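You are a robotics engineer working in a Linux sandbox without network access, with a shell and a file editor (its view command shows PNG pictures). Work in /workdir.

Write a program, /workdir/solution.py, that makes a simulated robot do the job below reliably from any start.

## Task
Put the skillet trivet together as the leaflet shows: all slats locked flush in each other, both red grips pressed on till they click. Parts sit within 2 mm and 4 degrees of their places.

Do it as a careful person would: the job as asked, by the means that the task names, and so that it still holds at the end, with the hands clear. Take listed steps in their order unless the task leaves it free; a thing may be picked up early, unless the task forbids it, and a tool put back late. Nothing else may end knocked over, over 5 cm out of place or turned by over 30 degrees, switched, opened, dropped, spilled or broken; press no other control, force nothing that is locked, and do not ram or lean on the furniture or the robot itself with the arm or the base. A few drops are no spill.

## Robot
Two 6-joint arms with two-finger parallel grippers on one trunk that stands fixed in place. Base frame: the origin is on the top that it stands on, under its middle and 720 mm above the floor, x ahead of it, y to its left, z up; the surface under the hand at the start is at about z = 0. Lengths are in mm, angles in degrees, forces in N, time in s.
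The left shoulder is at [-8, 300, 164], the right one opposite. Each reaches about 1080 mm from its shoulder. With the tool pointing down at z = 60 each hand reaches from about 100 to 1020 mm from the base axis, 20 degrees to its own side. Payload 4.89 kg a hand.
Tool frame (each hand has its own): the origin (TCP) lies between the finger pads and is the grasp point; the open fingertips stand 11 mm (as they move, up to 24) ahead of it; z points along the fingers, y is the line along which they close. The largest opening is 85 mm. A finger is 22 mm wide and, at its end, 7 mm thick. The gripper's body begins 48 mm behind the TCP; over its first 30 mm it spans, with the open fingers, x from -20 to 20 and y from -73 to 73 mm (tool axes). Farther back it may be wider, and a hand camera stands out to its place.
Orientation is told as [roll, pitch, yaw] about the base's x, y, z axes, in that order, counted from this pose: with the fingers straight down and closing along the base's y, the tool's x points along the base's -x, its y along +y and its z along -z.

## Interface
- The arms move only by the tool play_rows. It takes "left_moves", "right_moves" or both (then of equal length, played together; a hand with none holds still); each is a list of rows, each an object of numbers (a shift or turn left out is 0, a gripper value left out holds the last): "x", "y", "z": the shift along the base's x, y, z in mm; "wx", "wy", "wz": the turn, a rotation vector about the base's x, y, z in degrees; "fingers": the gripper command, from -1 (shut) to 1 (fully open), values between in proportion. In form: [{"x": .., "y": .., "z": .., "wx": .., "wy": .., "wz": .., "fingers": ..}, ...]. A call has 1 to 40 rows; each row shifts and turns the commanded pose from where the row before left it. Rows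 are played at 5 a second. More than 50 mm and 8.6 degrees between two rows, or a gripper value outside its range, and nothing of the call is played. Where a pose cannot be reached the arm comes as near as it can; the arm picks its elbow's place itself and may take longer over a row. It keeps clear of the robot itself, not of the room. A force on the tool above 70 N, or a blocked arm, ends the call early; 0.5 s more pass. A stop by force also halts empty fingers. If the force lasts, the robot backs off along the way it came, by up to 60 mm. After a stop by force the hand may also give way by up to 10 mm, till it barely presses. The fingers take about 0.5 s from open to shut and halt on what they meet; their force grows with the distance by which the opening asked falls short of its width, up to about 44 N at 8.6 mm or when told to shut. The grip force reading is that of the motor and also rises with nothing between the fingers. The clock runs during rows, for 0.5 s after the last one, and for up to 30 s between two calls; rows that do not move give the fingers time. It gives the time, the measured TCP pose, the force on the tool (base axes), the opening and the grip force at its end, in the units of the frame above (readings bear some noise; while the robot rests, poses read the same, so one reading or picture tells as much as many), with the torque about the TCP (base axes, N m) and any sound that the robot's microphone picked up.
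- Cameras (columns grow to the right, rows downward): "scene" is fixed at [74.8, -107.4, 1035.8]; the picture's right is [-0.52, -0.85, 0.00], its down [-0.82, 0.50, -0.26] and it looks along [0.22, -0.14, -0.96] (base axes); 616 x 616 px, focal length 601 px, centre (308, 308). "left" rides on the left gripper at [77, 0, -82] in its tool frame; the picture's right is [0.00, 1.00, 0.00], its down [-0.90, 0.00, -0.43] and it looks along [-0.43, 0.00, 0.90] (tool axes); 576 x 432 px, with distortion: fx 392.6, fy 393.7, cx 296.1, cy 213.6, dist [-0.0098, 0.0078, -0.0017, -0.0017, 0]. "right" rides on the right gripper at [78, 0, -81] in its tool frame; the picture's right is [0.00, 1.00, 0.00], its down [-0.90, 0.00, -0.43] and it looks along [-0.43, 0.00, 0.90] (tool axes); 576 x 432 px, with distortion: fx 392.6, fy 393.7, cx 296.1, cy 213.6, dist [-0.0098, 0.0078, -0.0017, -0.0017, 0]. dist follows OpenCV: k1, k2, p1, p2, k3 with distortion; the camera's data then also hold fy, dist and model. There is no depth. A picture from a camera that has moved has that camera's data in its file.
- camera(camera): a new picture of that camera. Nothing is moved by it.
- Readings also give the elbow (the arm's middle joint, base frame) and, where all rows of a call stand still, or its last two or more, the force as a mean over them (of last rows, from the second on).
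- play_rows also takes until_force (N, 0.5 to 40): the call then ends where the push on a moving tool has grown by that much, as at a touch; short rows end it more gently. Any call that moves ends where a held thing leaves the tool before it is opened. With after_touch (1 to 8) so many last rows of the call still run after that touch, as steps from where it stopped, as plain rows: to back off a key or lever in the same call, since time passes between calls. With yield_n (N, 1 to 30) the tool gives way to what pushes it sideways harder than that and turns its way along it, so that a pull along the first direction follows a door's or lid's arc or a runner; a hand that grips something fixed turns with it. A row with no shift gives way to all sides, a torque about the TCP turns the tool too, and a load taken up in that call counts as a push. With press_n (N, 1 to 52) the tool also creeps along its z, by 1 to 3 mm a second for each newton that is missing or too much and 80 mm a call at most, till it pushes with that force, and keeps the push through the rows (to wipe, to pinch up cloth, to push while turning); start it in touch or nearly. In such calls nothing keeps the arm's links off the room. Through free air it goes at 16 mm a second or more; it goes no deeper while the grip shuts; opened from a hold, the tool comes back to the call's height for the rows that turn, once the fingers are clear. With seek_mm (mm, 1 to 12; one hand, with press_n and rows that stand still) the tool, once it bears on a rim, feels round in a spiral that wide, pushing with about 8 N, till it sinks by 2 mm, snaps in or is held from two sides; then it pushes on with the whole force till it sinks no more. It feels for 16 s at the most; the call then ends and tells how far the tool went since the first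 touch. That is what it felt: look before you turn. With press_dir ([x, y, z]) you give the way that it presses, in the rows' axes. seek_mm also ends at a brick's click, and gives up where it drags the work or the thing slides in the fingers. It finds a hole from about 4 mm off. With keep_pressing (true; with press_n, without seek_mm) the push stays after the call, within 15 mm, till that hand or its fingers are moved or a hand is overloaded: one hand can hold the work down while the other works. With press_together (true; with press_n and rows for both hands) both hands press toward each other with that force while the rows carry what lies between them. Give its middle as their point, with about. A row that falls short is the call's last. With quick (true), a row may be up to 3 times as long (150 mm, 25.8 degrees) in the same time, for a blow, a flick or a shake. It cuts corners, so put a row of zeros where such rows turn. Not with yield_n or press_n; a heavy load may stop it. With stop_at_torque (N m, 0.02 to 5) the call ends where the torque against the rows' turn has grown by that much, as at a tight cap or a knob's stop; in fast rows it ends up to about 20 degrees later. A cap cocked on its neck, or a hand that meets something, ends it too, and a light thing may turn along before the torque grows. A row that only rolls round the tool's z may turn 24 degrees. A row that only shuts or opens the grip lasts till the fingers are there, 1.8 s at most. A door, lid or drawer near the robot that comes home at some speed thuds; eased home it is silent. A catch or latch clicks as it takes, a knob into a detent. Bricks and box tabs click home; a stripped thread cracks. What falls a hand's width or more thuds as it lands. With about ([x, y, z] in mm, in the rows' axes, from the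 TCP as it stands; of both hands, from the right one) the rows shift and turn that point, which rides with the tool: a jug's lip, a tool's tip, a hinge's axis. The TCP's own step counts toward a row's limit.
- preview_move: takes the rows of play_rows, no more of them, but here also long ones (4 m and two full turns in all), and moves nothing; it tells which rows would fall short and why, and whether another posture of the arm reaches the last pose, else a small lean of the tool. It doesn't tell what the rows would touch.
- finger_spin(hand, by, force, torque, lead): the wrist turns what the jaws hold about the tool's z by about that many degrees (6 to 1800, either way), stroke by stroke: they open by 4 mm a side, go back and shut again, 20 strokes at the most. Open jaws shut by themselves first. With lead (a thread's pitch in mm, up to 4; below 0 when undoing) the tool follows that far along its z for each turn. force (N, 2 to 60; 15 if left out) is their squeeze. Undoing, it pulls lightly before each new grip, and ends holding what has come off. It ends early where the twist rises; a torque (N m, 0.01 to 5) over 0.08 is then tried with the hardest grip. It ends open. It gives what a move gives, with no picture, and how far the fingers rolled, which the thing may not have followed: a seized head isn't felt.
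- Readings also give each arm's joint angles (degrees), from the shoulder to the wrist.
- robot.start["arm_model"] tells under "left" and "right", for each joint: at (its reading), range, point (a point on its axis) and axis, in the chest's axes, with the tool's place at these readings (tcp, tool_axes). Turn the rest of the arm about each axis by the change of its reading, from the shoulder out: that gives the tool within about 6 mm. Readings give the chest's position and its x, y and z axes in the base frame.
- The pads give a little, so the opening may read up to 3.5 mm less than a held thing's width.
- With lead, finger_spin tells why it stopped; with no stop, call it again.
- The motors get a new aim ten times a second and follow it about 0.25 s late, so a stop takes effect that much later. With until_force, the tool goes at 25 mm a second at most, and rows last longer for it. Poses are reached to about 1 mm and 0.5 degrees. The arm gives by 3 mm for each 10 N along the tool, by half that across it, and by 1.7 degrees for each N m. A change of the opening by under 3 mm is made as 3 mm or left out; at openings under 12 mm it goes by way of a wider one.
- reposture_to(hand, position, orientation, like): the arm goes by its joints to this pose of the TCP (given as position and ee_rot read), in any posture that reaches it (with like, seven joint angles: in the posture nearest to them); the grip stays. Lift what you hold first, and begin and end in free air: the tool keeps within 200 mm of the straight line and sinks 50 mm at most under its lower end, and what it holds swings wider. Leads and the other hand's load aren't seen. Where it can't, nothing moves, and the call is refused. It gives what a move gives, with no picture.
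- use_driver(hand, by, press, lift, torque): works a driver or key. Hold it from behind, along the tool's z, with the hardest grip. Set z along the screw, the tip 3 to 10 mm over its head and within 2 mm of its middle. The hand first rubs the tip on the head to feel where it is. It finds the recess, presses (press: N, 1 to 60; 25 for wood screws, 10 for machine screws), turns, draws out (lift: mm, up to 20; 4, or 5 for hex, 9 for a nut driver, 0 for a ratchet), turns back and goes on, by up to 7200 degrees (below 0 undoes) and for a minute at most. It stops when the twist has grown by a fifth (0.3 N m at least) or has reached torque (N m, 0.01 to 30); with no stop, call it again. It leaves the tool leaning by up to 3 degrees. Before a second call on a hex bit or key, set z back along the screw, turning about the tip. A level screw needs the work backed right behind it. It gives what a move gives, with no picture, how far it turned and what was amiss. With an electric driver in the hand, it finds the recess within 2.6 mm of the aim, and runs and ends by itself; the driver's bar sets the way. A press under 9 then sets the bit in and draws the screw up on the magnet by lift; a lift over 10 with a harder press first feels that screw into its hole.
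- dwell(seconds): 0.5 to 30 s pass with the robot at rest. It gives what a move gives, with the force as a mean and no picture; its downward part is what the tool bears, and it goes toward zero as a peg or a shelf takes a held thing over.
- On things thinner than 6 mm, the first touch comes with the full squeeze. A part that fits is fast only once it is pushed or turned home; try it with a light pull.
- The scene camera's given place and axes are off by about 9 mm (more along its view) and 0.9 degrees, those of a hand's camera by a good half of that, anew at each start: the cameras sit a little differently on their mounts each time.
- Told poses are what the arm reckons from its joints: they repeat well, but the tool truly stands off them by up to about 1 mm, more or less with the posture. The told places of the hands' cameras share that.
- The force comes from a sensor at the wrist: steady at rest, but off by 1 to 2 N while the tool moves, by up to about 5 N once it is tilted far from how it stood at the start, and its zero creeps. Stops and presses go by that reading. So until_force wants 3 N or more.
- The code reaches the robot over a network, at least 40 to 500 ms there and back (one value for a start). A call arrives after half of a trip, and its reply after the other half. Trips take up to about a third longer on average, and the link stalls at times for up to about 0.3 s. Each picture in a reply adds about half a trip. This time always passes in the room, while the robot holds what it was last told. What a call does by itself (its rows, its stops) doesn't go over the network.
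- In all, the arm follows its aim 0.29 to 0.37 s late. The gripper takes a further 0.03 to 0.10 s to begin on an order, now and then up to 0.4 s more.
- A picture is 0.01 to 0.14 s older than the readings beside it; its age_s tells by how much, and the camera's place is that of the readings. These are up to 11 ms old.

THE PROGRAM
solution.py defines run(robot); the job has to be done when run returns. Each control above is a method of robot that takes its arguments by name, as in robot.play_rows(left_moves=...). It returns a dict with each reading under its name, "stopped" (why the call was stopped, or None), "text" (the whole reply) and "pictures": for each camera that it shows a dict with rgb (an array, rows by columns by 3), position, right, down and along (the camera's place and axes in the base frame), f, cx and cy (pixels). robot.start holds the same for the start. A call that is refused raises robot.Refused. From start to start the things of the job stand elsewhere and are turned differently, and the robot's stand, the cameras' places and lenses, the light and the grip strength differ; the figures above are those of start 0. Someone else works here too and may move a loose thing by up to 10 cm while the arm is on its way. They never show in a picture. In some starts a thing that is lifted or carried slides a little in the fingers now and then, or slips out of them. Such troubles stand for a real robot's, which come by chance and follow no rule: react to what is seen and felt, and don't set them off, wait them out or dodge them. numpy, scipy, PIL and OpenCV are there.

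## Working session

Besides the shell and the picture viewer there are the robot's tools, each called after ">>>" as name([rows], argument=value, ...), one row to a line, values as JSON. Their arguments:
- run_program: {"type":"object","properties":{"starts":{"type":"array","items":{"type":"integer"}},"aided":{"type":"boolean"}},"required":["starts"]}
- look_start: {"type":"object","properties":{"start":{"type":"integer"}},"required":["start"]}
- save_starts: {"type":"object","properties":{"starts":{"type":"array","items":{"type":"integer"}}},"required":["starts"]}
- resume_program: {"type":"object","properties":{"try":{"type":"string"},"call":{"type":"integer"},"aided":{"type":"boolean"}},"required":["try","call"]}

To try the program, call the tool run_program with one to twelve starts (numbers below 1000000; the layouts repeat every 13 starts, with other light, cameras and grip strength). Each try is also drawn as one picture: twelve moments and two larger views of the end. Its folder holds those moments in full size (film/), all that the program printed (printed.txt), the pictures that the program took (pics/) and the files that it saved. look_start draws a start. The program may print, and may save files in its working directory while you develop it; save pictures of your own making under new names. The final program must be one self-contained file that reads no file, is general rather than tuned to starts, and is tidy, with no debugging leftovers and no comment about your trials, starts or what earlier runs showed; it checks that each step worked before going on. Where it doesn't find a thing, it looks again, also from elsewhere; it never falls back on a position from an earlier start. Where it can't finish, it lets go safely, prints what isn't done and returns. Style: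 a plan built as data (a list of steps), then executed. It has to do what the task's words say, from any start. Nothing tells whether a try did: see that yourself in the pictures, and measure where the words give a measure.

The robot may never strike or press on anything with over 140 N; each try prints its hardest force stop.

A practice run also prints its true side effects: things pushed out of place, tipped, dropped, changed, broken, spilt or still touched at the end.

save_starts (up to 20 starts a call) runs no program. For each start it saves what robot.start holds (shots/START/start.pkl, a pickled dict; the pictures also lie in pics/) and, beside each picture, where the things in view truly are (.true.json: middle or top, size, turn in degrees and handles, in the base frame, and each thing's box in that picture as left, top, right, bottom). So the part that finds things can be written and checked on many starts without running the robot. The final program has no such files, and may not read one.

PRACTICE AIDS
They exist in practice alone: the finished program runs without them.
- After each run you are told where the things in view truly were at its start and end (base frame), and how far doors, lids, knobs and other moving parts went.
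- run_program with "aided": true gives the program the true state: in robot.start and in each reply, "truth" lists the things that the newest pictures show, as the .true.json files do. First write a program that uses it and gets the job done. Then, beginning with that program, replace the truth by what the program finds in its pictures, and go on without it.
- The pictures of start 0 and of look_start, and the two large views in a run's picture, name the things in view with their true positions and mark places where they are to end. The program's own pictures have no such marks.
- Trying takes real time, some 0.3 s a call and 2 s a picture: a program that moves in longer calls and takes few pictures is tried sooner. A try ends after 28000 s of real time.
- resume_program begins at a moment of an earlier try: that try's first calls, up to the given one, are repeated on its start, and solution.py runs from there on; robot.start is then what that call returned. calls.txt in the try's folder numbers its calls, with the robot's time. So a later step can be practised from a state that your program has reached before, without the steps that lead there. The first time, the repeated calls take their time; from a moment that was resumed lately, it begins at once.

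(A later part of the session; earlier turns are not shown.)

```bash
cd /workdir; cat dev/src/88_handler.py dev/src/90_job.py dev/src/99_run.py
```

```text
# ---------------------------------------------------------------- moving loose parts

TUG_GIVE = 13.0         # by so much the arm and the fingers give before the plate slides


class Handler:
    """Takes parts up, carries them and sets them down."""

    def __init__(self, arms, planner, scene, survey):
        self.arms, self.planner, self.scene, self.survey = arms, planner, scene, survey
        self.chooser = Chooser(arms, planner, scene)
        self.drawn = np.zeros(3)        # how far the plate was drawn from its place

    def look(self, arm):
        view = self.scene.develop(self.scene.shoot(arm))
        return view, self.scene.watch(view, arm.held(view.tool))

    def approach(self, ways, higher=0.0):
        """Brings an open hand over a part in the first of these ways that has a free route; returns that or None."""
        ways = self.chooser.varied(ways, 4)
        for way, later in [(way, [way.put]) for way in ways if way.target] + [(way, []) for way in ways]:
            way.arm.grip(way.opening)
            take = way.take(way.part.pose)
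            if self.planner.travel(way.arm, shift(z=higher) @ lifted(take, way.part), then=[take, *later]):
                self.chooser.used.append(take)
                if way.arm.reaches(take):
                    return way
        return None

    def grasp(self, way, part, deeper=0.0):
        """Takes the part from under the hand, and feels from its width whether it lay on its side."""
        arm, take = way.arm, way.take(part.pose)
        if arm.lower(take[2, 3] - deeper, force=8, step=5) > 3 + 2 * deeper:
            raise Trouble(f"the fingers met something beside the {part.kind.name}")
        arm.grip(0)
        as_upright, on_side = np.abs(arm.gap - np.array(part.kind.size[1:]))
        if min(as_upright, on_side) > 2.5:
            raise Trouble(f"the fingers didn't get hold of the {part.kind.name}")
        roll = ON_SIDE if on_side < as_upright else UPRIGHT if part.roll == ON_SIDE else part.roll
        off = (inverse(take) @ arm.tool)[:3, 3] * (1, 0, 1)
        arm.load = Thing(part.kind, shift(*-off) @ inverse(way.grasp), roll)
        self.scene.regain(part)
        arm.rise(lifted(take, part)[2, 3])

    def pick(self, ways):
        """Takes a part up by sight in the first of these ways that has a free route; returns that or None."""
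        way = self.approach(ways)
        if way is None:
            return None
        arm = way.arm
        view, fits = self.look(arm)
        if way.part not in fits:
            self.scene.lose(way.part)
            raise Trouble(f"the {way.part.kind.name} isn't where it lay")
        part = way.part.at(levelled(way.part.at(self.scene.seen(view, way.part))))
        if part.kind == GRIP and shows_holes(view, fits[way.part].thing):
            part.roll = UPSIDE_DOWN
        arm.settle(lifted(way.take(part.pose), part))
        self.scene.lose(way.part)
        self.grasp(way, part)
        return way

    def carry(self, arm, target):
        """Brings the held part over target, and tells whether that could be done."""
        for put in self.chooser.puts(arm, target):
            if self.planner.travel(arm, lifted(put, target), then=[put]) and arm.reaches(put):
                return True
            self.chooser.used.append(put)
        return False

    @staticmethod
    def put_at(arm, pose):
        """The tool pose, near the present one, that would put the held part at pose."""
        tools = pose @ FLIPS @ inverse(arm.load.pose)
        return max(tools, key=lambda tool: tool[:3, 1] @ arm.tool[:3, 1])

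    def let_go(self, arm):
        part, = arm.held(arm.tool)
        arm.load = None
        self.scene.miss(part)
        return part

    def release(self, arm, play):
        part = self.let_go(arm)
        arm.grip(2 * part.half[1] + play)
        arm.rise(arm.tool[2, 3] + CARRY_HEIGHT + 2 - lowest_tip(arm.tool, arm.gap))
        return part

    def looks_free(self, arm, spot):
        """Whether a picture from over the spot shows nothing in the way there."""
        view, _ = self.look(arm)
        view.paint(view.clear, arm.held(view.tool)[0].corners(9), 0)
        points = self.chooser.patch(spot)
        warm = view.shows(points) & (sample(view.warmth, view.project(points)) > 0.33)
        return self.chooser.is_free(spot) and warm.sum() < 3

    def set_down(self, arm, spots=(), known=True):
        """Puts the held part on the first of these spots, or else on the nearest, that is free and in reach.

        Unless it is known how the part will lie, it is left to be looked for.
        """
        part, = arm.held(arm.tool)
        tried, spot = [], part.at(levelled(part))
        for other in chain(spots, islice(self.chooser.free_spots(part, part.middle), 150)):
            fresh = len(tried) < 5 and all(norm(other.middle - earlier.middle) > 70 for earlier in tried)
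            if fresh and self.carry(arm, other):
                tried.append(spot := other)
                if self.looks_free(arm, spot):
                    break
        short = arm.lower(self.put_at(arm, spot.pose)[2, 3] - (1.5 if known else 7), force=12)
        part = self.release(arm, 14)
        if known and short < 6:
            self.scene.add(part.at(levelled(part)), (3, 3, 2))

    def stage(self, part, target):
        """Moves the part to a spot from which it can be fitted at target, and tells whether there was a way."""
        ways = self.chooser.staging(part, target)
        way = self.pick(ways)
        if way is not None:
            spots = dict.fromkeys(other.target for other in [way] + ways)
            self.set_down(way.arm, spots if way.arm.load.roll == part.roll else ())
        return way is not None

    def clear_away(self, part):
        """Moves the part to a free spot, and tells whether there was a way."""
        way = self.pick(self.chooser.takes(part, fitting=False))
        if way is not None:
            self.set_down(way.arm, (spot for spot in islice(self.chooser.free_spots(way.arm.load, part.middle), 150)
                                    if norm(spot.middle - part.middle) > 60))
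        return way is not None

    def tug(self, offset):
        """Draws the plate along by about offset, and tells whether there was a way."""
        plate, pull = self.scene.plate, offset + TUG_GIVE * unit(offset)
        way = self.approach(self.chooser.tugs(pull))
        if way is None:
            return False
        arm, before = way.arm, plate.pose
        view, fits = self.look(arm)
        if plate not in fits or norm((plate.pose - before)[:3, 3]) > 10:
            self.scene.lose(plate)
            raise Trouble("the plate isn't where it lay")
        take = self.scene.seen(view, plate) @ inverse(before) @ way.take(way.part.pose)
        arm.settle(lifted(take, way.part))
        if arm.lower(take[2, 3], force=8, step=5) > 3:
            raise Trouble(f"the fingers met something beside the {way.part.kind.name}")
        arm.grip(0)
        if abs(arm.gap - 2 * way.part.half[1]) > 3.5:
            raise Trouble(f"the fingers didn't get hold of the {way.part.kind.name}")
        arm.feel(pull, force=35)
        arm.play([as_row(-TUG_GIVE / 3 * unit(offset))] * 2 + [STILL])
        arm.grip(way.opening)
        arm.rise(lifted(take, way.part)[2, 3])
        plate.pose = shift(*offset) @ plate.pose
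        self.scene.tracker.put(plate, (6, 6, 3))
        self.scene.watch(self.survey.inspect([arm], plate.rim(), (180, 230)))
        self.drawn += (plate.pose - before)[:3, 3]
        return self.scene.plate_known

    def open_up(self, slot):
        """Draws the plate a little way off, if the slot lies too near to an arm's base."""
        for _ in range(2):
            if self.chooser.access(self.scene.plate.seated(slot)) < 4:
                offset = self.chooser.plate_shift(self.drawn)
                if not (offset.any() and self.tug(offset)):
                    break

    def hand_over(self, giver):
        """Passes the held part aslant to the other hand, which turns it by a quarter; returns that arm."""
        taker, turned = self.planner.other(giver), Thing(giver.load.kind, np.eye(4), (giver.load.roll - 90) % 360)
        opening = 2 * turned.half[1] + PASSING_PLAY
        taker.grip(opening)
        for giving, taking in islice(self.chooser.meetings(giver, taker), 0, 24, 4):
            ready = taking @ shift(z=-PASSING_WAY)
            if self.planner.travel(giver, giving) and self.planner.thread(taker, ready) and taker.reaches(taking):
                break
        else:
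            raise Trouble("the hands can't meet")
        try:
            taker.settle(ready)
            taker.feel((taking - taker.tool)[:3, 3], force=8, step=4)
            taker.grip(0)
            if abs(taker.gap - 2 * turned.half[1]) > 2.5:
                raise Trouble(f"the {taker.hand} hand didn't get hold of the {turned.kind.name}")
        except Trouble:
            taker.grip(opening)
            taker.move(ready, CARRYING)
            raise
        pose = inverse(taker.tool) @ giver.tool @ giver.load.pose @ QUARTER
        pose[1, 3] = 0
        giver.load, taker.load = None, turned.at(pose)
        giver.grip(giver.gap + 14)
        giver.move(giver.tool @ shift(z=-PASSING_WAY), 15)
        if not self.planner.park(giver, taker.tool[None]):
            self.planner.part_arms()
        return taker

    def turn_over(self, part):
        """Rolls a part that has toppled back by a quarter turn, and tells whether there was a way."""
        way = self.pick(self.chooser.passes(part))
        if way is not None:
            arm = self.hand_over(way.arm) if way.arm.load.roll != UPRIGHT else way.arm
            self.set_down(arm, known=part.kind == GRIP)
        return way is not None

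    def rescue(self, stray):
        """Moves a part that lies aslant, on the plate or hard by another one to a free spot."""
        way = self.approach(self.chooser.takes(stray, fitting=False, least_room=-2.5), higher=45)
        if way is not None:
            way.arm.settle(shift(z=45) @ lifted(way.take(stray.pose), stray))
            self.grasp(way, stray, deeper=3)
            self.set_down(way.arm, known=False)
        elif not any(self.clear_away(part) for part in list(self.scene.parts) if part.distance(stray.top()).min() < 25):
            raise Trouble(f"the fingers can't get at the fallen {stray.kind.name}")

    def gather(self):
        """Finds each part that has gone astray, and sees that it lies flat and free on the table."""
        for _ in range(8):
            if not self.scene.lost:
                return
            lost = self.scene.lost[0]

            def found():
                return lost not in self.scene.lost

            if self.survey.search_near(lost.middle, found):
                continue
            stray = find_stray(self.survey, lost, lost.middle, 280)
            if stray is None and not self.survey.search_all(found):
                stray = find_stray(self.survey, lost, self.scene.plate.middle, WORK_RADIUS + 60)
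                if stray is None:
                    self.scene.lost.remove(lost)
            if stray is not None:
                self.rescue(stray)

    def recover(self):
        """Gets both hands empty, out of any contact and clear of each other."""
        for arm in self.arms:
            if arm.dropped:
                self.let_go(arm)
            if arm.load is None and arm.gap > 3 and lowest_tip(arm.tool, arm.gap) < CARRY_HEIGHT:
                arm.grip(arm.gap + 6)
            lowest = min([lowest_tip(arm.tool, arm.gap)] + [part.corners()[:, 2].min() for part in arm.held(arm.tool)])
            arm.rise(arm.tool[2, 3] - lowest + CARRY_HEIGHT + (40 if arm.load is None else 15))
        for arm in self.arms:
            if arm.load is not None:
                self.set_down(arm, known=arm.load.kind == GRIP)
        self.planner.part_arms()
# ---------------------------------------------------------------- putting the trivet together

NUDGE = (1.5, 1.5, 0.7)     # by how much fitting a part may shift the plate
FLUSH = 2.0                 # a seated part's top is felt within this of its height
SET_BACK = 6.0              # a dark slat is first stood in the notches this far along from its place


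class Job:
    """The robot's skills for this job. Each raises Trouble where it didn't work, and can then be begun again."""

    def __init__(self, robot):
        self.readings = dict(robot.start, snapped=False)
        self.arms = [Arm(robot, hand, self.readings) for hand in HANDS]
        room = Room(self.arms)
        self.planner, self.scene = Planner(self.arms, room), Scene(self.arms, room)
        self.survey = Survey(self.arms, self.planner, self.scene)
        self.handler = Handler(self.arms, self.planner, self.scene, self.survey)
        self.chooser, self.plate = self.handler.chooser, self.scene.plate

    def need_plate(self):
        if not self.survey.seek(self.plate.middle, lambda: self.scene.plate_known):
            raise Trouble("the plate is nowhere to be seen")

    def fetch(self, slot):
        """Gets a part for the slot into a hand that can fit it, by way of a free spot if need be."""
        for tried in range(6):
            self.handler.gather()
            self.need_plate()
            if not self.survey.seek(self.plate.middle, lambda: self.scene.loose(slot.kind)):
                self.scene.miss(self.plate.seated(slot))
                raise Trouble(f"no {slot.kind.name} is to be seen")
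            self.handler.open_up(slot)
            target, parts = self.plate.seated(slot), self.scene.loose(slot.kind)
            upright = [part for part in parts if part.roll == UPRIGHT]
            way = self.handler.pick(sorted((way for part in upright for way in self.chooser.fittings(part, target)),
                                           key=lambda way: way.cost))
            if way is not None and way.arm.load.roll == UPRIGHT:
                return way.arm
            if way is not None:
                self.handler.set_down(way.arm, known=slot.kind == GRIP)
            elif not (any(self.handler.stage(part, target) for part in upright)
                      or any(self.handler.turn_over(part) for part in parts if part not in upright)
                      or tried % 2 and any(self.handler.clear_away(part) for part in parts)):
                self.survey.look_round(parts[0].middle)
                self.chooser.daring = min(self.chooser.daring + 3, 9)
        raise Trouble(f"no arm can bring a {slot.kind.name} to its place")

    def aim(self, arm, slot):
        """Lines the held part up over its slot by sight, and returns the tool pose that seats it."""
        seen_from_afar = False
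        for _ in range(5):
            if not self.handler.carry(arm, self.plate.seated(slot)):
                raise Trouble("the slot is out of this arm's reach")
            view = self.scene.develop(self.scene.shoot(arm))
            if self.scene.watch_plate(view, arm.held(view.tool)) or seen_from_afar and self.scene.plate_known:
                target = Thing(slot.kind, self.scene.seen(view, self.plate) @ slot_pose(slot))
                put = self.handler.put_at(arm, target.pose)
                error = step_between(arm.tool, lifted(put, target))
                if norm(error[:3]) < 5 and norm(error[3:]) < 3:
                    arm.settle(lifted(put, target))
                    return put
            else:
                view = self.survey.inspect([arm], self.plate.rim(), (150, 200))
                seen_from_afar = self.scene.watch_plate(view, arm.held(view.tool)) is not None
                if not seen_from_afar:
                    self.scene.lose(self.plate)
                    raise Trouble("the plate isn't where it lay")
        raise Trouble(f"the {slot.kind.name} doesn't line up with its slot")

    def insert(self, arm, slot):
        """Lowers a pale slat or a grip into its slot, and lets go."""
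        put = self.aim(arm, slot)
        self.readings["snapped"] = False
        went_in = arm.find_way_down(put[2, 3] - 1.5, force=12, allowed=6.5 if slot.kind == GRIP else 5.0)
        self.scene.tracker.put(self.plate, NUDGE)
        if not went_in:
            raise Trouble(f"the {slot.kind.name} didn't go into its slot")
        self.handler.release(arm, 10)

    def cross(self, arm, slot):
        """Fits a dark slat, which the fingers can't follow between the pale ones, and lets go.

        It is stood on its teeth in their notches, taken anew by its very top, and slid along till it drops in.
        """
        target = self.plate.seated(slot)
        base = min((other.shoulder for other in self.arms), key=lambda shoulder: norm(shoulder - target.middle))
        way = np.copysign(1, (target.middle - base) @ target.pose[:3, 0])
        put = self.aim(arm, replace(slot, y=way * SET_BACK))
        on_top = put[2, 3] + CLUTTER - lowest_tip(put, arm.gap)     # the fingertips are level with the pale slats
        self.scene.tracker.put(self.plate, NUDGE)
        if not arm.find_way_down(on_top + 1, force=14, allowed=5.0):
            raise Trouble(f"the {slot.kind.name} didn't go into the notches")
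        arm.grip(arm.gap + 7)
        arm.rise(on_top + 5)
        arm.grip(0)
        standing = shift(z=target.half[2]) @ self.plate.seated(replace(slot, y=way * SET_BACK)).pose
        arm.load = arm.load.at(inverse(arm.tool) @ standing)
        arm.play([as_row(-way * SET_BACK / 4 * target.pose[:3, 0])] * 4 + [STILL] * 3, press_n=6, press_dir=DOWNWARD)
        if arm.tool[2, 3] > on_top + 1 and not arm.find_way_down(on_top - 1, force=12, allowed=3.0):
            raise Trouble(f"the {slot.kind.name} didn't drop into its slot")
        self.handler.release(arm, 10)

    def press(self, slot):
        """Presses the part home with shut fingers; returns the arm that did if it is felt to be flush, else None."""
        part = self.plate.seated(slot)
        for arm, touch in self.chooser.presses(part):
            arm.grip(0)
            if self.planner.travel(arm, shift(z=19) @ touch, then=[touch]):
                break
        else:
            raise Trouble(f"no hand can get to the {slot.kind.name}")
        for force in (20, 40) if slot.kind == GRIP else (15,):
            arm.lower(touch[2, 3] - 20, force, step=2)
            if self.readings["snapped"]:
                break
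        if slot.kind == GRIP and not self.readings["snapped"]:
            arm.play([STILL] * 15, press_n=52, press_dir=DOWNWARD)
        proud = arm.tool[2, 3] - touch[2, 3]
        arm.rise(touch[2, 3] + max(proud, 0) + 30)
        self.scene.tracker.put(self.plate, NUDGE)
        return arm if -2 * FLUSH < proud < FLUSH else None

    def doubtful(self, slots, arms):
        """Those of the slots that no picture shows with the part in its place."""
        for _ in range(3):
            if slots:
                parts = [self.plate.seated(slot) for slot in slots]
                points = np.concatenate([self.plate.rim()] + [part.top() for part in parts])
                view = self.survey.inspect(arms, points, (180, 230))
                if self.plate in self.scene.watch(view, [part for part, slot in zip(parts, slots)
                                                         if slot not in self.plate.filled]):
                    slots = [slot for slot in slots if not self.scene.shows_seated(view, slot)]
        return slots

    def seat(self, slot):
        """Gets a part into the slot, unless an earlier go has left one there, and makes sure that it is home."""
        self.need_plate()
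        astray = self.scene.lost or self.scene.missing(slot.kind) > 0
        seen = astray and not self.doubtful([slot], self.arms)
        if not seen:
            (self.cross if slot.kind.colour == "dark" else self.insert)(self.fetch(slot), slot)
        arm = self.press(slot)
        heard, self.readings["snapped"] = self.readings["snapped"] and slot.kind == GRIP, False
        if arm is None or not (seen or heard) and self.doubtful([slot], [arm]):
            if seen:
                self.scene.miss(self.plate.seated(slot))
                self.handler.gather()
            raise Trouble(f"the {slot.kind.name} isn't flush in its slot")
        self.scene.fill(slot)
        self.chooser.daring = 0.0

    def look_over(self):
        """Makes sure that the upper parts are all in their places, and takes the hands away."""
        self.need_plate()
        slots = self.doubtful([slot for slot in SLOTS if slot.kind.colour != "pale"], self.arms)
        self.planner.part_arms()
        if slots:
            raise Trouble("not seen in place: " + ", ".join(slot.kind.name for slot in slots))
# ---------------------------------------------------------------- the plan

@dataclass
class Step:
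    name: str
    action: object
    arguments: tuple = ()
    tries: int = 3


def make_plan(job):
    return [Step("find the plate", job.survey.find_plate),
            *(Step(f"look at the room on the {arm.hand}", job.survey.look_aside, (arm,)) for arm in job.arms),
            *(Step(f"calibrate the {arm.hand} camera", job.survey.calibrate, (arm,)) for arm in job.arms),
            Step("look behind the plate", job.survey.look_past_plate),
            Step("find the parts", job.survey.find_parts),
            *(Step(f"seat part {number}, a {slot.kind.name}", job.seat, (slot,), 9)
              for number, slot in enumerate(SLOTS, 1)),
            Step("look the trivet over", job.look_over)]


def attempt(job, step, refused):
    """Does the step, beginning again after any trouble, and tells whether it worked."""
    for tried in range(step.tries):
        try:
            if tried:
                job.handler.recover()
            step.action(*step.arguments)
            return True
        except (Trouble, refused, ValueError, IndexError) as trouble:      # the last two: too little to reckon with
            print(f"{step.name}: {trouble}")
    return False


def run(robot):
    job = Job(robot)
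    plan = make_plan(job)
    for done, step in enumerate(plan):
        if not attempt(job, step, robot.Refused):
            attempt(job, Step("let go and take the hands away", job.handler.recover), robot.Refused)
            print("Not done:", "; ".join(left.name for left in plan[done:]))
            return
    print("The trivet is put together.")
```

```bash
cd /workdir; cat dev/src/80_scene.py dev/src/82_survey.py; cat dev/log.py; cat dev/lg.sh
```

```text
# ---------------------------------------------------------------- what the pictures have shown

RESTING = (0.6, 0.5, 0.3)       # spread of z, roll and pitch of a thing that lies flat, seen by a known camera
REARMOST = -80.0                # the table ends here, behind the arms


def levelled(thing):
    """The thing's pose as it lies flat on the table."""
    return level_pose(*thing.middle[:2], thing.half[2], heading(thing.pose))


@dataclass
class Hint:
    """What may be a part, and is worth a better look."""
    seen: np.ndarray
    guessed: np.ndarray
    weight: float = 1.0


class Scene:
    """The plate and the loose parts, kept up to date picture by picture."""

    def __init__(self, arms, room):
        self.arms, self.room = arms, room
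        self.tracker = Tracker()
        self.plate = Thing(PLATE, shift(z=PLATE_TOP / 2))
        self.parts = []
        self.lost = []              # parts that have gone astray, where they were last
        self.tints = dict.fromkeys(HANDS)
        self.hints = []             # of the newest picture

    @property
    def plate_known(self):
        return self.plate in self.tracker.cells

    @property
    def things(self):
        return [self.plate] * self.plate_known + self.parts

    def loose(self, kind):
        return [part for part in self.parts if part.kind == kind]

    def missing(self, kind):
        """How many parts of the kind aren't accounted for."""
        known = self.parts + self.plate.filled + [arm.load for arm in self.arms if arm.load is not None]
        return sum(slot.kind == kind for slot in SLOTS) - sum(part.kind == kind for part in known)

    def lose(self, thing):
        """Takes the thing off the map."""
        self.tracker.drop(thing)
        self.parts = [part for part in self.parts if part is not thing]
        if sum(part.kind == thing.kind for part in self.lost) < self.missing(thing.kind):
            self.lost.append(thing)

    def miss(self, part):
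        """Counts the part as lost where it is, till it is seen or put on the map again."""
        self.lost = [other for other in self.lost if other.kind != part.kind or norm(other.middle - part.middle) > 45]
        self.lost.append(part)

    def regain(self, part):
        """Strikes off the lost part that this one may be."""
        alike = sorted((other for other in self.lost if other.kind == part.kind),
                       key=lambda other: norm(other.middle - part.middle))
        if alike and (len(alike) > self.missing(part.kind) or norm(alike[0].middle - part.middle) < 160):
            self.lost.remove(alike[0])

    def add(self, part, spread=ANYWHERE):
        self.parts.append(part)
        self.tracker.put(part, spread)
        self.regain(part)

    def fill(self, slot):
        self.plate.filled.append(slot)
        self.regain(self.plate.seated(slot))

    def shoot(self, arm, tool=None):
        """Takes a picture; given a tool pose, only imagines one from there."""
        other = self.arms[1 - self.arms.index(arm)]
        return Shot(arm, other, arm.picture() if tool is None else arm.readings["pictures"][arm.hand], tool)

    def view(self, shot):
        margin = 4 + int(4 * self.tracker.mount_spread(shot.hand)[:2].max())
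        return View(shot, self.tracker.correction(shot.hand), margin)

    def develop(self, shot):
        view = self.view(shot)
        view.develop(self.tints[shot.hand])
        self.tints[shot.hand] = view.table_tint
        self.tracker.new_view()
        return view

    def seen(self, view, thing):
        """The thing's pose as this view has it."""
        return self.tracker.predict(view, thing)[0].pose

    def follow(self, view, thing, extra=()):
        """Looks for the thing where it should be, and forgets it if the table shows there instead."""
        expected, spread = self.tracker.predict(view, thing)
        others = [other for other in [*self.things, *extra] if other is not thing]
        result = fit(view, expected, spread + (0.5, 0.5, 0.2, 0.1, 0.1, 0.3), others,
                     reach=np.minimum(2.5 * spread[[0, 1, 2, 5]] + (3, 3, 0.5, 1.5), (30, 30, 20, 12)))
        if result.good and (thing.kind == PLATE or colour_of(view, result.thing) == thing.kind.colour):
            self.tracker.update(view, thing, result)
            return result
        top = expected.top()
        top = top[view.shows(top)]
        if len(top) > 4 and sample(view.table, view.project(top)).mean() > (0.1 if thing.kind == PLATE else 0.3):
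            self.lose(thing)
        return None

    def watch_plate(self, view, extra=()):
        """Measures the plate, wherever in the view it lies."""
        result = self.follow(view, self.plate, extra) if self.plate_known else None
        if result is None and (not self.plate_known or view.shows(self.plate.top()).mean() > 0.3):
            doubt = self.tracker.mount_spread(view.hand)
            spread = np.add(RESTING, (doubt[:3].max(), doubt[3:].max(), doubt[3:].max()))
            result = find_plate(view, self.plate, [*self.parts, *extra], spread)
            if result is not None:
                self.plate.pose = levelled(result.thing)
                self.tracker.put(self.plate)
                self.tracker.update(view, self.plate, result)
        return result

    def watch_parts(self, view, extra=()):
        """Measures the known parts and takes new ones in; returns the fits of those that the view shows."""
        fits = {part: self.follow(view, part, extra) for part in list(self.parts) if view.shows(part.top()).any()}
        fits = {part: result for part, result in fits.items() if result is not None}
        self.hints = []
        for streak in find_streaks(view, 16.0, [self.plate] * self.plate_known + [*fits, *extra]):
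            if streak.points()[:, 0].mean() < REARMOST or not on_table(view, streak):
                continue
            squarely = (unit(view.eye - streak.points())[:, 2].min() > 0.76
                        and not (self.lost and abs(sideways(view, streak.points())) >= OVERHEAD))
            result = identify(view, streak, [*fits, *extra], RESTING) if squarely else None
            if result is None:
                self.hints.append(Hint(streak.points(), streak.guessed_whole(view)))
            elif self.plate_known and self.plate.distance(result.thing.top() * (1, 1, 0)).min() < 1:
                continue
            elif not any(part.overlaps(result.thing) for part in fits):
                part = result.thing.at(levelled(result.thing))
                for stale in [other for other in self.parts if other.overlaps(part)]:
                    self.lose(stale)
                self.add(part)
                self.tracker.update(view, part, result)
                fits[part] = result
        return fits

    def watch(self, view, extra=()):
        """The fits of all things that the view shows."""
        result = self.watch_plate(view, extra)
        return {**({self.plate: result} if result else {}), **self.watch_parts(view, extra)}

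    def shows_seated(self, view, slot):
        """Whether the view shows the slot's part in its place."""
        part = Thing(slot.kind, self.seen(view, self.plate) @ slot_pose(slot))
        result = fit(view, part, (1.5, 1.0, 0.4, 0.3, 0.3, 0.7))
        off = pose_twist(inverse(part.pose) @ result.thing.pose)
        ends_there = result.ends_found > 0 and not result.ends_missing
        return result.good and ends_there and norm(off[:2]) < 2 and abs(off[5]) < 2
# ---------------------------------------------------------------- looking round

WORK_RADIUS = 470.0     # the kit is laid out within this of its plate


class Survey:
    """Chooses where to look from, and looks."""

    def __init__(self, arms, planner, scene):
        self.arms, self.planner, self.scene, self.room = arms, planner, scene, scene.room
        self.random = np.random.default_rng(1)
        self.shots = []

    def viewpoints(self, arm, aims, heights):
        """Free tool poses whose camera points at the aims, each at some turn, lean and height."""
        count = len(aims)
        leans, turns = self.random.choice([0, 0, 12, 24], count), self.random.uniform(-180, 180, count)
        angles = np.c_[np.zeros(count), leans, turns]
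        tools = tool_poses(np.c_[np.zeros((count, 2)), self.random.choice(heights, count)], angles)
        cameras = tools @ arm.mount
        sight = cameras[:, :3, 2] + 0.15 * cameras[:, :3, 1]
        hits = cameras[:, :3, 3] - sight * (cameras[:, 2, 3] / sight[:, 2])[:, None]
        tools[:, :2, 3] = aims[:, :2] - hits[:, :2]
        return tools[self.planner.clearance(arm, tools, arm.gap, arm.load, berth=BERTH) > 0]

    @staticmethod
    def quality(view, points):
        """How well a view shows each of the points, from 0 to 1."""
        return view.shows(points) * np.clip((unit(view.eye - points)[:, 2] - 0.72) / 0.12, 0, 1)

    def hint_quality(self, view, hint):
        overhead = np.clip((OVERHEAD - abs(sideways(view, hint.guessed))) / 0.1, 0, 1) if self.scene.lost else 1
        return self.quality(view, hint.guessed).mean() * overhead

    def go_and_shoot(self, arms, aims, heights, worth):
        """Takes a picture from the viewpoint whose view has the most worth for the effort, if any is in reach."""
        choices = []
        for arm in arms:
            tools = self.viewpoints(arm, aims, heights)[:120]
            for tool, rows in zip(tools, effort(arm, arm.tool, tools)[0] if len(tools) else []):
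                choices.append((worth(self.scene.view(self.scene.shoot(arm, tool))) / (1 + rows / 70), arm, tool))
        for _, arm, tool in sorted(choices, key=lambda choice: -choice[0])[:40:2]:
            if self.planner.travel(arm, tool):
                self.shots.append(self.scene.shoot(arm))
                return self.shots[-1]
        return None

    def scatter(self, points, spread, weights=None, count=400):
        picks = self.random.choice(len(points), count, p=None if weights is None else weights / weights.sum())
        return points[picks] + self.random.normal(0, spread, (count, 3)) * (1, 1, 0)

    def open_hints(self, hints):
        """The earlier hints and the newest picture's, each once, without those that a known part explains."""
        hints = list(hints)
        for hint in self.scene.hints:
            distances = [np.median(cdist(hint.seen, old.guessed).min(1)) for old in hints]
            same = next((k for k, distance in enumerate(distances) if distance < 16), None)
            if same is None:
                hints.append(hint)
            elif np.ptp(hint.seen, axis=0).sum() > np.ptp(hints[same].seen, axis=0).sum():
                hints[same] = replace(hint, weight=hints[same].weight)
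        return [hint for hint in hints if all(np.median(part.distance(hint.seen)) > 10 for part in self.scene.parts)]

    def explore(self, centre, reach, take, done, looks):
        """Goes through the kept shots, then looks where hints lie or nothing was seen yet round centre, till done."""
        points = self.room.ground[::3, ::3].reshape(-1, 3)
        points = points[(norm(points - centre * (1, 1, 0)) < 1.5 * reach) & (points[:, 0] > REARMOST)]
        wanted = np.exp(-(norm(points - centre * (1, 1, 0)) / reach) ** 4)
        hints = []

        def worth(view):
            return wanted @ self.quality(view, points) + sum(
                100 * hint.weight * self.hint_quality(view, hint) ** 4 for hint in hints)

        def note(view, fading):
            wanted[:] *= 1 - 0.9 * self.quality(view, points)
            hints[:] = [hint for hint in self.open_hints(hints) if norm(hint.guessed - centre).min() < 1.4 * reach]
            for hint in hints:
                hint.weight *= 1 - 0.8 * self.hint_quality(view, hint) ** fading

        for shot in list(self.shots):
            note(take(shot), 8)
        for _ in range(looks):
            if done():
                break
            aims = [self.scatter(points, 50, wanted + 1e-3, 250)]
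            aims += [self.scatter(hint.guessed[5:7], 70, count=int(60 * hint.weight) + 1) for hint in hints]
            aims = self.random.permutation(np.concatenate(aims))
            shot = self.go_and_shoot(self.arms, aims, (SAFE_HEIGHT, SAFE_HEIGHT, 260), worth)
            if shot is not None:
                note(take(shot), 1)
        return done()

    def take_plate(self, shot):
        view = self.scene.develop(shot)
        self.room.see_table(view)
        self.scene.hints = []
        self.scene.watch_plate(view)
        return view

    def take_all(self, shot):
        view = self.scene.develop(shot)
        self.room.see_table(view)
        self.room.carve(view, [thing for thing, result in self.scene.watch(view).items() if result.support > 0.85])
        return view

    def find_plate(self):
        """Lifts both hands over all that stands on the table, and looks for the plate."""
        for arm in self.arms:
            arm.rise(SAFE_HEIGHT)
        self.shots = [self.scene.shoot(arm) for arm in self.arms]
        between = np.mean([arm.tool[:3, 3] for arm in self.arms], axis=0) * (0.65, 1, 0)
        if not self.explore(between, 330, self.take_plate, lambda: self.scene.plate_known, 14):
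            raise Trouble("the plate is nowhere to be seen")

    def calibrate(self, arm):
        """Looks at the plate from all round, till it is known how the camera sits on the hand."""
        headings = []

        def worth(view):
            rim = self.scene.plate.edges(view.eye).points
            novelty = min([abs(wrapped(heading(view.tool) - earlier)) for earlier in headings] + [120])
            return (view.shows(rim).mean() + self.quality(view, rim).mean()) ** 2 * (15 + novelty)

        for _ in range(7):
            aims = self.scatter(self.scene.plate.middle[None], 45)
            shot = self.go_and_shoot([arm], aims, (SAFE_HEIGHT, 250, 190), worth)
            if shot is None:
                continue
            view = self.scene.develop(shot)
            self.room.see_table(view)
            if self.scene.watch_plate(view):
                headings.append(heading(view.tool))
            if len(headings) >= 3 and self.scene.tracker.mount_spread(arm.hand)[:3].max() < 1.5:
                return
        raise Trouble(f"the {arm.hand} camera doesn't show the plate well enough")

    def look_aside(self, arm):
        """Looks at the table on the arm's own side, to learn how much room the walls leave it."""
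        points = self.room.ground[::3, ::3].reshape(-1, 3)
        points = points[(norm(points - arm.shoulder) < 620) & (points[:, 0] > -60)]
        for _ in range(2):
            points = points[self.room.inside(points) < -20]
            shot = len(points) > 30 and self.go_and_shoot(
                [arm], self.scatter(points, 250, count=1500), (SAFE_HEIGHT,),
                lambda view: self.room.in_sight(view, view.clear, points).sum())
            if not shot:
                break
            view = self.scene.develop(shot)
            self.room.see_table(view)
            points = points[~self.room.in_sight(view, view.clear, points)]

    def look_past_plate(self):
        """Looks back at the plate from far beyond it, to learn how much room the things behind it leave."""
        target = self.scene.plate.middle + (330, 0, 0)
        behind = target + np.array([(x, y, 0) for x in (-190, -150) for y in range(-200, 201, 50)])
        self.go_and_shoot(self.arms, self.scatter(behind.mean(0)[None], 50), (SAFE_HEIGHT,),
                          lambda view: view.shows(behind).mean() * np.exp(-(norm((view.eye - target)[:2]) / 130) ** 2))

    def search_all(self, found):
        """Looks all round the plate, and tells whether that brought what was sought."""
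        return self.explore(self.scene.plate.middle, WORK_RADIUS, self.take_all, found, 16)

    def find_parts(self):
        self.search_all(lambda: all(self.scene.missing(kind) <= 0 for kind in PART_KINDS))

    def search_near(self, last_place, found):
        """Looks afresh round a lost thing's last place, and tells whether that brought it."""
        self.shots = []
        return self.explore(last_place, 170, self.take_all, found, 4)

    def seek(self, last_place, found):
        """Looks for a thing unless it is found already, and tells whether it is then."""
        return found() or self.search_near(last_place, found) or self.search_all(found)

    def look_round(self, centre):
        """Looks through the space round centre that isn't yet known to be free."""
        for _ in range(2):
            near = norm(self.room.ground - centre * (1, 1, 0)) < 230
            columns = self.room.voxels[near][::3, 4::4]
            unknown = columns[columns[..., 2] < self.room.height[near][::3, None]]
            shot = len(unknown) and self.go_and_shoot(
                self.arms, self.scatter(centre[None], 130), (SAFE_HEIGHT,), lambda view: self.would_free(view, unknown))
            if shot:
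                self.take_all(shot)

    def would_free(self, view, points):
        """How many of the points the view would show before what may be the table."""
        behind = view.eye + (points - view.eye) * (view.eye[2] / (view.eye[2] - points[:, 2:]))
        return (self.room.in_sight(view, view.clear, points) & (self.room.inside(behind) > 0)).sum()

    def inspect(self, arms, points, heights):
        """A view that shows the points well."""
        shot = self.go_and_shoot(arms, self.scatter(points.mean(0)[None], 35, count=200), heights,
                                 lambda view: (view.shows(points).mean() + self.quality(view, points).mean()) ** 3)
        if shot is None:
            raise Trouble("no viewpoint can be reached")
        return self.scene.develop(shot)
# ---- dev logging (not part of the final program)
import sys,pickle,time,os
np.set_printoptions(precision=2,suppress=True,linewidth=200)
_L=open('log.txt','w',buffering=1); _t0=time.time(); _S={'n':0,'calls':0,'clock':0,'truth':None,'shots':[]}
import builtins
_print=builtins.print
def L(*a): _print(f"[{_S['calls']}|{_S['clock']:.0f}]",*a,file=_L)
def sidx(k): return SLOTS.index(replace(k,y=0) if k.kind.colour=='dark' else k)
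def st(T): return np.r_[T[:3,3],tool_angles(T)].round(1).tolist()
def nm(t): return ''.join(w[0] for w in t.kind.name.split())+('' if t.roll==0 else f'/{t.roll}')+f"({t.middle[0]:.1f},{t.middle[1]:.1f},{t.middle[2]:.1f})@{heading(t.pose):.1f}"
class Spy:
    def __init__(s,r): s.r=r; s.start=r.start; s.Refused=r.Refused
    def __getattr__(s,name):
        def f(**kw):
            rep=_S['hook'](s.r,name,kw) if _S.get('hook') else getattr(s.r,name)(**kw); _S['calls']+=1
            if rep.get('clock'): _S['clock']=rep['clock']
            if rep.get('truth'): _S['truth']=rep['truth']
            if name=='preview_move':
                if 'fall short' in rep['text']: L('PREVIEW',rep['text'][:200])
            elif name!='camera':
                h='left' if 'left_moves' in kw else 'right'; rows=kw.get(h+'_moves',[])
                ex=[l for l in rep['text'].split('\n') if l.startswith('heard')]
                L(' ',h[0],len(rows),{k:v for k,v in kw.items() if not k.endswith('moves')} or '',rep[h+'_position'],rep[h+'_ee_rot'],'F',rep[h+'_ft_force'],'gap',rep[h+'_finger_gap'],(rep['stopped'] or '')[:110],ex or '')
            return rep
        return f
def wrap(cls,name,after):
    f=getattr(cls,name)
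    def g(*a,**k):
        t=time.process_time(); r=f(*a,**k); after(r,time.process_time()-t,*a,**k); return r
    setattr(cls,name,g)
def terr(t):
    best=None
    for q in _S['truth'] or []:
        n={'trivet plate':'plate','trivet grip':'red grip'}.get(q['name'],q['name'])
        if n==t.kind.name:
            e=np.r_[t.middle[:2]-q['centre'][:2],wrapped(heading(t.pose)-q['yaw']-(90 if t.kind==GRIP else 0),180)]
            if best is None or norm(e[:2])<norm(best[:2]): best=e
    return '' if best is None else f'err{best.round(1).tolist()}'
def _shot(r,dt,s,arm,tool=None):
    if tool is None:
        r.n=_S['n']; _S['n']+=1; L('SHOT',r.n,arm.hand,st(r.tool))
        d=dict(vars(r)); d['picture']=dict(r.picture); d['picture']['rgb']=cv2.imencode('.png',np.asarray(r.picture['rgb']))[1]
        d.update(correction=s.tracker.correction(arm.hand),tint=s.tints[arm.hand],truth=_S['truth'],things=[(t.kind.name,t.pose,t.roll,[SLOTS.index(k) for k in t.filled]) for t in s.things],load=arm.load and (arm.load.kind.name,arm.load.pose,arm.load.roll))
        pickle.dump(d,open(f'shot{r.n:03d}.pkl','wb'))
wrap(Scene,'shoot',_shot)
wrap(Scene,'watch_plate',lambda r,dt,s,v,*a:L('   plate',r and f'{r.in_view:.2f} {r.support:.2f} {nm(s.plate)} {terr(s.plate)}','known' if s.plate_known else 'UNKNOWN',s.tracker.correction(v.hand),s.tracker.mount_spread(v.hand).max().round(2)))
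wrap(Scene,'watch_parts',lambda r,dt,s,v,*a:L('   parts',len(r),'of',len(s.parts),'hints',len(s.hints),f'{dt:.1f}s'))
wrap(Scene,'add',lambda r,dt,s,p,*a:L('   +',nm(p),terr(p)))
wrap(Scene,'miss',lambda r,dt,s,p:L('   miss',nm(p),'lost',len(s.lost)))
wrap(Chooser,'plate_shift',lambda r,dt,s,*a:L('PLATE_SHIFT',r,f'{dt:.1f}s'))
wrap(Scene,'lose',lambda r,dt,s,p:L('   -',nm(p),'lost',len(s.lost)))
wrap(Planner,'route',lambda r,dt,s,arm,goal,round_other:(r is None or len(r)>2 or dt>.5) and L('  route',arm.hand,st(goal),None if r is None else len(r),round_other,f'{dt:.1f}s'))
wrap(Planner,'park',lambda r,dt,s,arm,*a:L('  park',arm.hand,r,f'{dt:.1f}s'))
_P=[]
def print(*a): L('PRINT',*a); _P.append(' '.join(map(str,a))[:110])
wrap(Handler,'pick',lambda r,dt,s,ways:L('NO PICK',len(ways)) if r is None else L('PICKED',r.arm.hand,nm(r.part),f'cost {r.cost:.1f}','grasp',st(r.grasp),'open',r.opening))
wrap(Job,'aim',lambda r,dt,s,arm,slot:L('AIM',sidx(slot),st(r),'now',st(arm.tool)))
wrap(Job,'press',lambda r,dt,s,slot:L('PRESS',r and r.hand,s.readings['snapped']))
def _seated(r,dt,s,view,slot):
    part=Thing(slot.kind,s.seen(view,s.plate)@slot_pose(slot)); f=fit(view,part,(1.5,1.0,0.4,0.3,0.3,0.7))
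    L('CHECK',SLOTS.index(slot),bool(r),f'{f.in_view:.2f} {f.support:.2f} ends {f.ends_found},{f.ends_missing}',pose_twist(inverse(part.pose)@f.thing.pose))
wrap(Scene,'shows_seated',_seated)
for _n in 'set_down hand_over turn_over rescue clear_away looks_free recover'.split():
    wrap(Handler,_n,lambda r,dt,s,*a,_n=_n,**k:L(_n.upper(),r if isinstance(r,(bool,np.bool_)) else '',f'{dt:.1f}s'))
_locate=locate
def locate(views,lost,*a):
    t=time.process_time(); r=_locate(views,lost,*a); L('LOCATE',len(views),nm(lost),'->',r and (nm(r),round(np.degrees(np.arcsin(r.pose[2,0])),1),terr(r)),f'{time.process_time()-t:.1f}s'); return r
wrap(Chooser,'staging',lambda r,dt,s,p,t:L('STAGING',nm(p),[(w.arm.hand,round(w.cost),nm(w.target)) for w in r[:2]],f'{dt:.1f}s'))
_run=run
_attempt=attempt
def attempt(job,step,refused):
    L('STEP',step.name); _S['step']=step.name; ok=_attempt(job,step,refused)
    return ok
wrap(Job,'__init__',lambda r,dt,s,robot:_S.update(job=s))
def dump(name):
    j=_S['job']; room=j.scene.room; rd={k:v for k,v in j.arms[0].readings.items()}
    pickle.dump(dict(height=room.height,outline=room.outline,things=[(t.kind.name,t.pose,t.roll,[SLOTS.index(k) for k in t.filled]) for t in j.scene.things],readings=rd,mounts=[a.mount for a in j.arms],state=j.scene.tracker.state[:12]),open(name,'wb'))
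wrap(Survey,'find_parts',lambda r,dt,s:(dump('survey.pkl'),L('SURVEY done',len(s.scene.parts))))
def run(robot):
    try: _run(Spy(robot))
    finally: dump('end.pkl'); _print(len(_P)-1,'troubles;',_P[-2:],_S['n'],'shots; real',round(time.time()-_t0),'cpu',round(time.process_time()))
#!/bin/bash
# lg.sh run from to : log lines of calls from..to
awk -F'[][|]' -v a=$2 -v b=$3 '$2>=a && $2<=b' /workdir/runs/$1*/log.txt | sed 's/: the force on the tool changed by as much as was asked.*/ TOUCH/; s/known \[.*//; s/\.0\([],]\)/\1/g; s/, /,/g; s/{.until_force.: \([0-9]*\)}/uf\1/' | cut -c1-${W:-150}
```

```bash
cd /workdir; sed -n '290,345p' runs/021_start32/calls.txt | cut -c1-220; cat runs/021_start32/printed.txt
```

```text
290 463.6 s play_rows
291 465.2 s play_rows
292 466.5 s play_rows
293 468.1 s play_rows
294 470.4 s play_rows
295 471.6 s play_rows
296 480.0 s play_rows
297 481.4 s play_rows
298 481.7 s preview_move
299 484.6 s play_rows
300 484.8 s preview_move
301 485.0 s camera
302 489.7 s play_rows
303 491.3 s play_rows
304 492.8 s play_rows
305 493.2 s preview_move
306 496.0 s play_rows
307 496.4 s preview_move
308 497.6 s play_rows
309 498.5 s preview_move
310 502.2 s play_rows
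311 502.4 s camera
312 503.7 s preview_move
313 505.8 s play_rows
314 505.9 s camera
315 507.3 s preview_move
316 511.1 s play_rows
317 511.4 s camera
318 512.8 s preview_move
319 515.1 s play_rows
320 515.3 s camera
321 516.9 s preview_move
322 519.1 s play_rows
323 519.3 s preview_move
324 522.2 s play_rows
325 522.4 s preview_move
326 522.6 s camera
327 524.1 s play_rows
328 526.9 s play_rows
329 528.6 s play_rows
330 530.0 s play_rows
331 530.2 s preview_move
332 532.9 s play_rows
333 533.1 s preview_move
334 533.3 s camera
335 534.8 s play_rows
336 536.1 s play_rows
337 538.5 s play_rows
338 540.1 s play_rows
339 541.4 s play_rows
340 543.0 s play_rows
341 545.2 s play_rows
342 546.5 s play_rows
343 553.4 s play_rows
344 555.1 s play_rows
345 556.3 s play_rows
2 troubles; ["seat part 7, a long dark slat: the long dark slat didn't drop into its slot", 'The trivet is put together.'] 80 shots; real 1617 cpu 71
```

```bash
cd /workdir; grep -n "STEP\|PRINT" runs/021_start32/log.txt | head -40; grep -n -i "force on the tool\|blocked\|above 70" runs/021_start32/log.txt | grep -v "as much as was asked" | cut -c1-260; W=190 dev/lg.sh 021_start32 283 312 | grep -v "park \|parts \|route"
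```

```text
1:[0|0] STEP find the plate
11:[7|10] STEP look at the room on the left
16:[13|16] STEP look at the room on the right
21:[18|24] STEP calibrate the left camera
38:[34|50] STEP calibrate the right camera
56:[51|77] STEP look behind the plate
59:[54|85] STEP find the parts
127:[69|120] STEP seat part 1, a long pale slat
165:[101|169] STEP seat part 2, a long pale slat
197:[127|208] STEP seat part 3, a long pale slat
232:[156|256] STEP seat part 4, a long pale slat
266:[184|299] STEP seat part 5, a short pale slat
301:[212|344] STEP seat part 6, a short pale slat
313:[221|359] PRINT seat part 6, a short pale slat: the short pale slat isn't where it lay
383:[275|442] STEP seat part 7, a long dark slat
407:[296|480] PRINT seat part 7, a long dark slat: the long dark slat didn't drop into its slot
484:[355|570] STEP seat part 8, a long dark slat
527:[392|625] STEP seat part 9, a long dark slat
564:[423|671] STEP seat part 10, a long dark slat
603:[456|722] STEP seat part 11, a short dark slat
643:[490|770] STEP seat part 12, a short dark slat
715:[548|866] STEP seat part 13, a red grip
748:[577|910] STEP seat part 14, a red grip
806:[622|978] STEP look the trivet over
823:[629|986] PRINT The trivet is put together.
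513:[382|608]   r 2 {'press_n': 10, 'seek_mm': 4, 'press_dir': [0.0, 0.0, -1.0]} [283.8, -292.4, 53.4] [0.0, -0.2, 0.2] F [0.3, -0.5, 0.8] gap 11.9 stopped in row 2 (right hand): the force on the tool passed its limit at 70 N (the readings are from after the 
[283|454]   l 10 uf8 [372.3,18.6,32.8] [0.2,0,-89.4] F [-0.6,-0.4,0] gap 25.9  
[284|455]   l 3  [372.1,18.5,33.7] [0.2,0,-89.4] F [-0.6,-0.3,-0.2] gap 11.9  
[285|457]   l 3  [372.1,18.4,78.5] [0.2,0,-89.4] F [-0.1,-0.4,-0.8] gap 11.9  
[285|457] PICKED left lds(372.9,-15.4,11.0)@90.6 cost 8.4 grasp [34,-0,22.2,0,0,180] open 26
[287|460]   l 13  [356.7,-258.7,79.7] [-0.1,0.2,179.9] F [-0.2,0,-0.7] gap 11.9  
[289|460] SHOT 46 left [356.7,-258.7,79.7,-0.1,0.2,179.9]
[289|460]    plate 0.35 0.94 p(317.2,-309.8,4.0)@-90.1 err[0.2,0.2,-0.1] 
[289|460] AIM 6 [356.5,-258.9,41.5,-0,-0.1,179.9] now [356.7,-258.7,79.7,-0.1,0.2,179.9]
[290|464]   l 9 uf14 [357.1,-258.9,56] [-0.1,0.2,180] F [-0.1,-0.7,-0.8] gap 11.9  
[291|465]   l 3  [357,-258.9,55.9] [-0.1,0.2,180] F [0,-0.3,-0.4] gap 19.2  
[292|466]   l 2  [356.9,-258.9,59.2] [-0.1,0.2,180] F [0.2,-0.4,-0.8] gap 19.2  
[293|468]   l 3  [356.9,-258.9,59.2] [-0.1,0.3,180] F [0,-0.4,-0.6] gap 11.9  
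[294|470]   l 7 {'press_n': 6,'press_dir': [0,0,-1]} [351.9,-259.2,58.8] [-0.2,0.3,-180] F [1.6,0,5] gap 11.9  
[295|472]   l 2 uf12 [351.7,-259.2,58.6] [0,0.2,-180] F [-1.1,1.2,15.3] gap 11.9  
[296|480]   l 2 {'press_n': 10,'seek_mm': 4,'press_dir': [0,0,-1]} [351,-258.6,56.6] [-0.3,-0.2,180] F [-0.3,-1,-0.1] gap 11.9 stopped in row 2 (left hand): it sank and bears again,or is hel
[296|480] PRINT seat part 7,a long dark slat: the long dark slat didn't drop into its slot
[297|481]   l 3  [351.1,-258.9,102.8] [-0.6,-0.4,180] F [-0.6,-0.9,-1.4] gap 11.9  
[299|485]   l 10  [414.8,-42.4,86.5] [0.2,0.3,-156.4] F [-0.5,-0.7,-0.9] gap 11.9  
[301|485] SHOT 47 left [414.8,-42.4,86.5,0.2,0.3,-156.4]
[301|485]    plate None 
[301|485] LOOKS_FREE True 0.1s
[302|490]   l 18 uf12 [414.9,-41.9,39.8] [0.2,0.4,-156.5] F [-0.2,-0.8,0.5] gap 11.9 stopped in row 18 (left hand) TOUCH
[302|490]    miss lds(384.1,-55.3,10.5)@23.4 lost 1
[303|491]   l 3  [414.9,-41.9,39.8] [0.2,0.4,-156.5] F [-0.2,-0.5,-0.6] gap 25.9  
[304|493]   l 3  [414.4,-41.6,71.7] [0.2,0.4,-156.5] F [-0.4,-0.6,-0.9] gap 25.9  
[304|493] SET_DOWN  0.3s
[306|496]   l 10  [528.1,149.7,380.4] [-0.2,-0.1,-134.1] F [-0.4,-0.5,-0.3] gap 25.9  
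[308|498]   r 2  [567.2,-235.5,379.9] [-0.2,0.2,131.7] F [-0.3,-0.6,0.6] gap 0.0  
[308|498] RECOVER  0.5s
[310|502]   r 14  [322.7,-229.9,230.4] [0.2,23.8,53.4] F [-0.1,-0.7,-0.1] gap 0.0  
[311|502] SHOT 48 right [322.7,-229.9,230.4,0.2,23.8,53.4]
[311|502]    plate 0.86 0.96 p(317.1,-309.2,4.0)@-89.9 err[0.1,0.8,0.1] 
[311|502] CHECK 6 False 1.00 0.30 ends 1,1 [ 2.14  0.01  0.08  0.   -0.05 -0.11]
```

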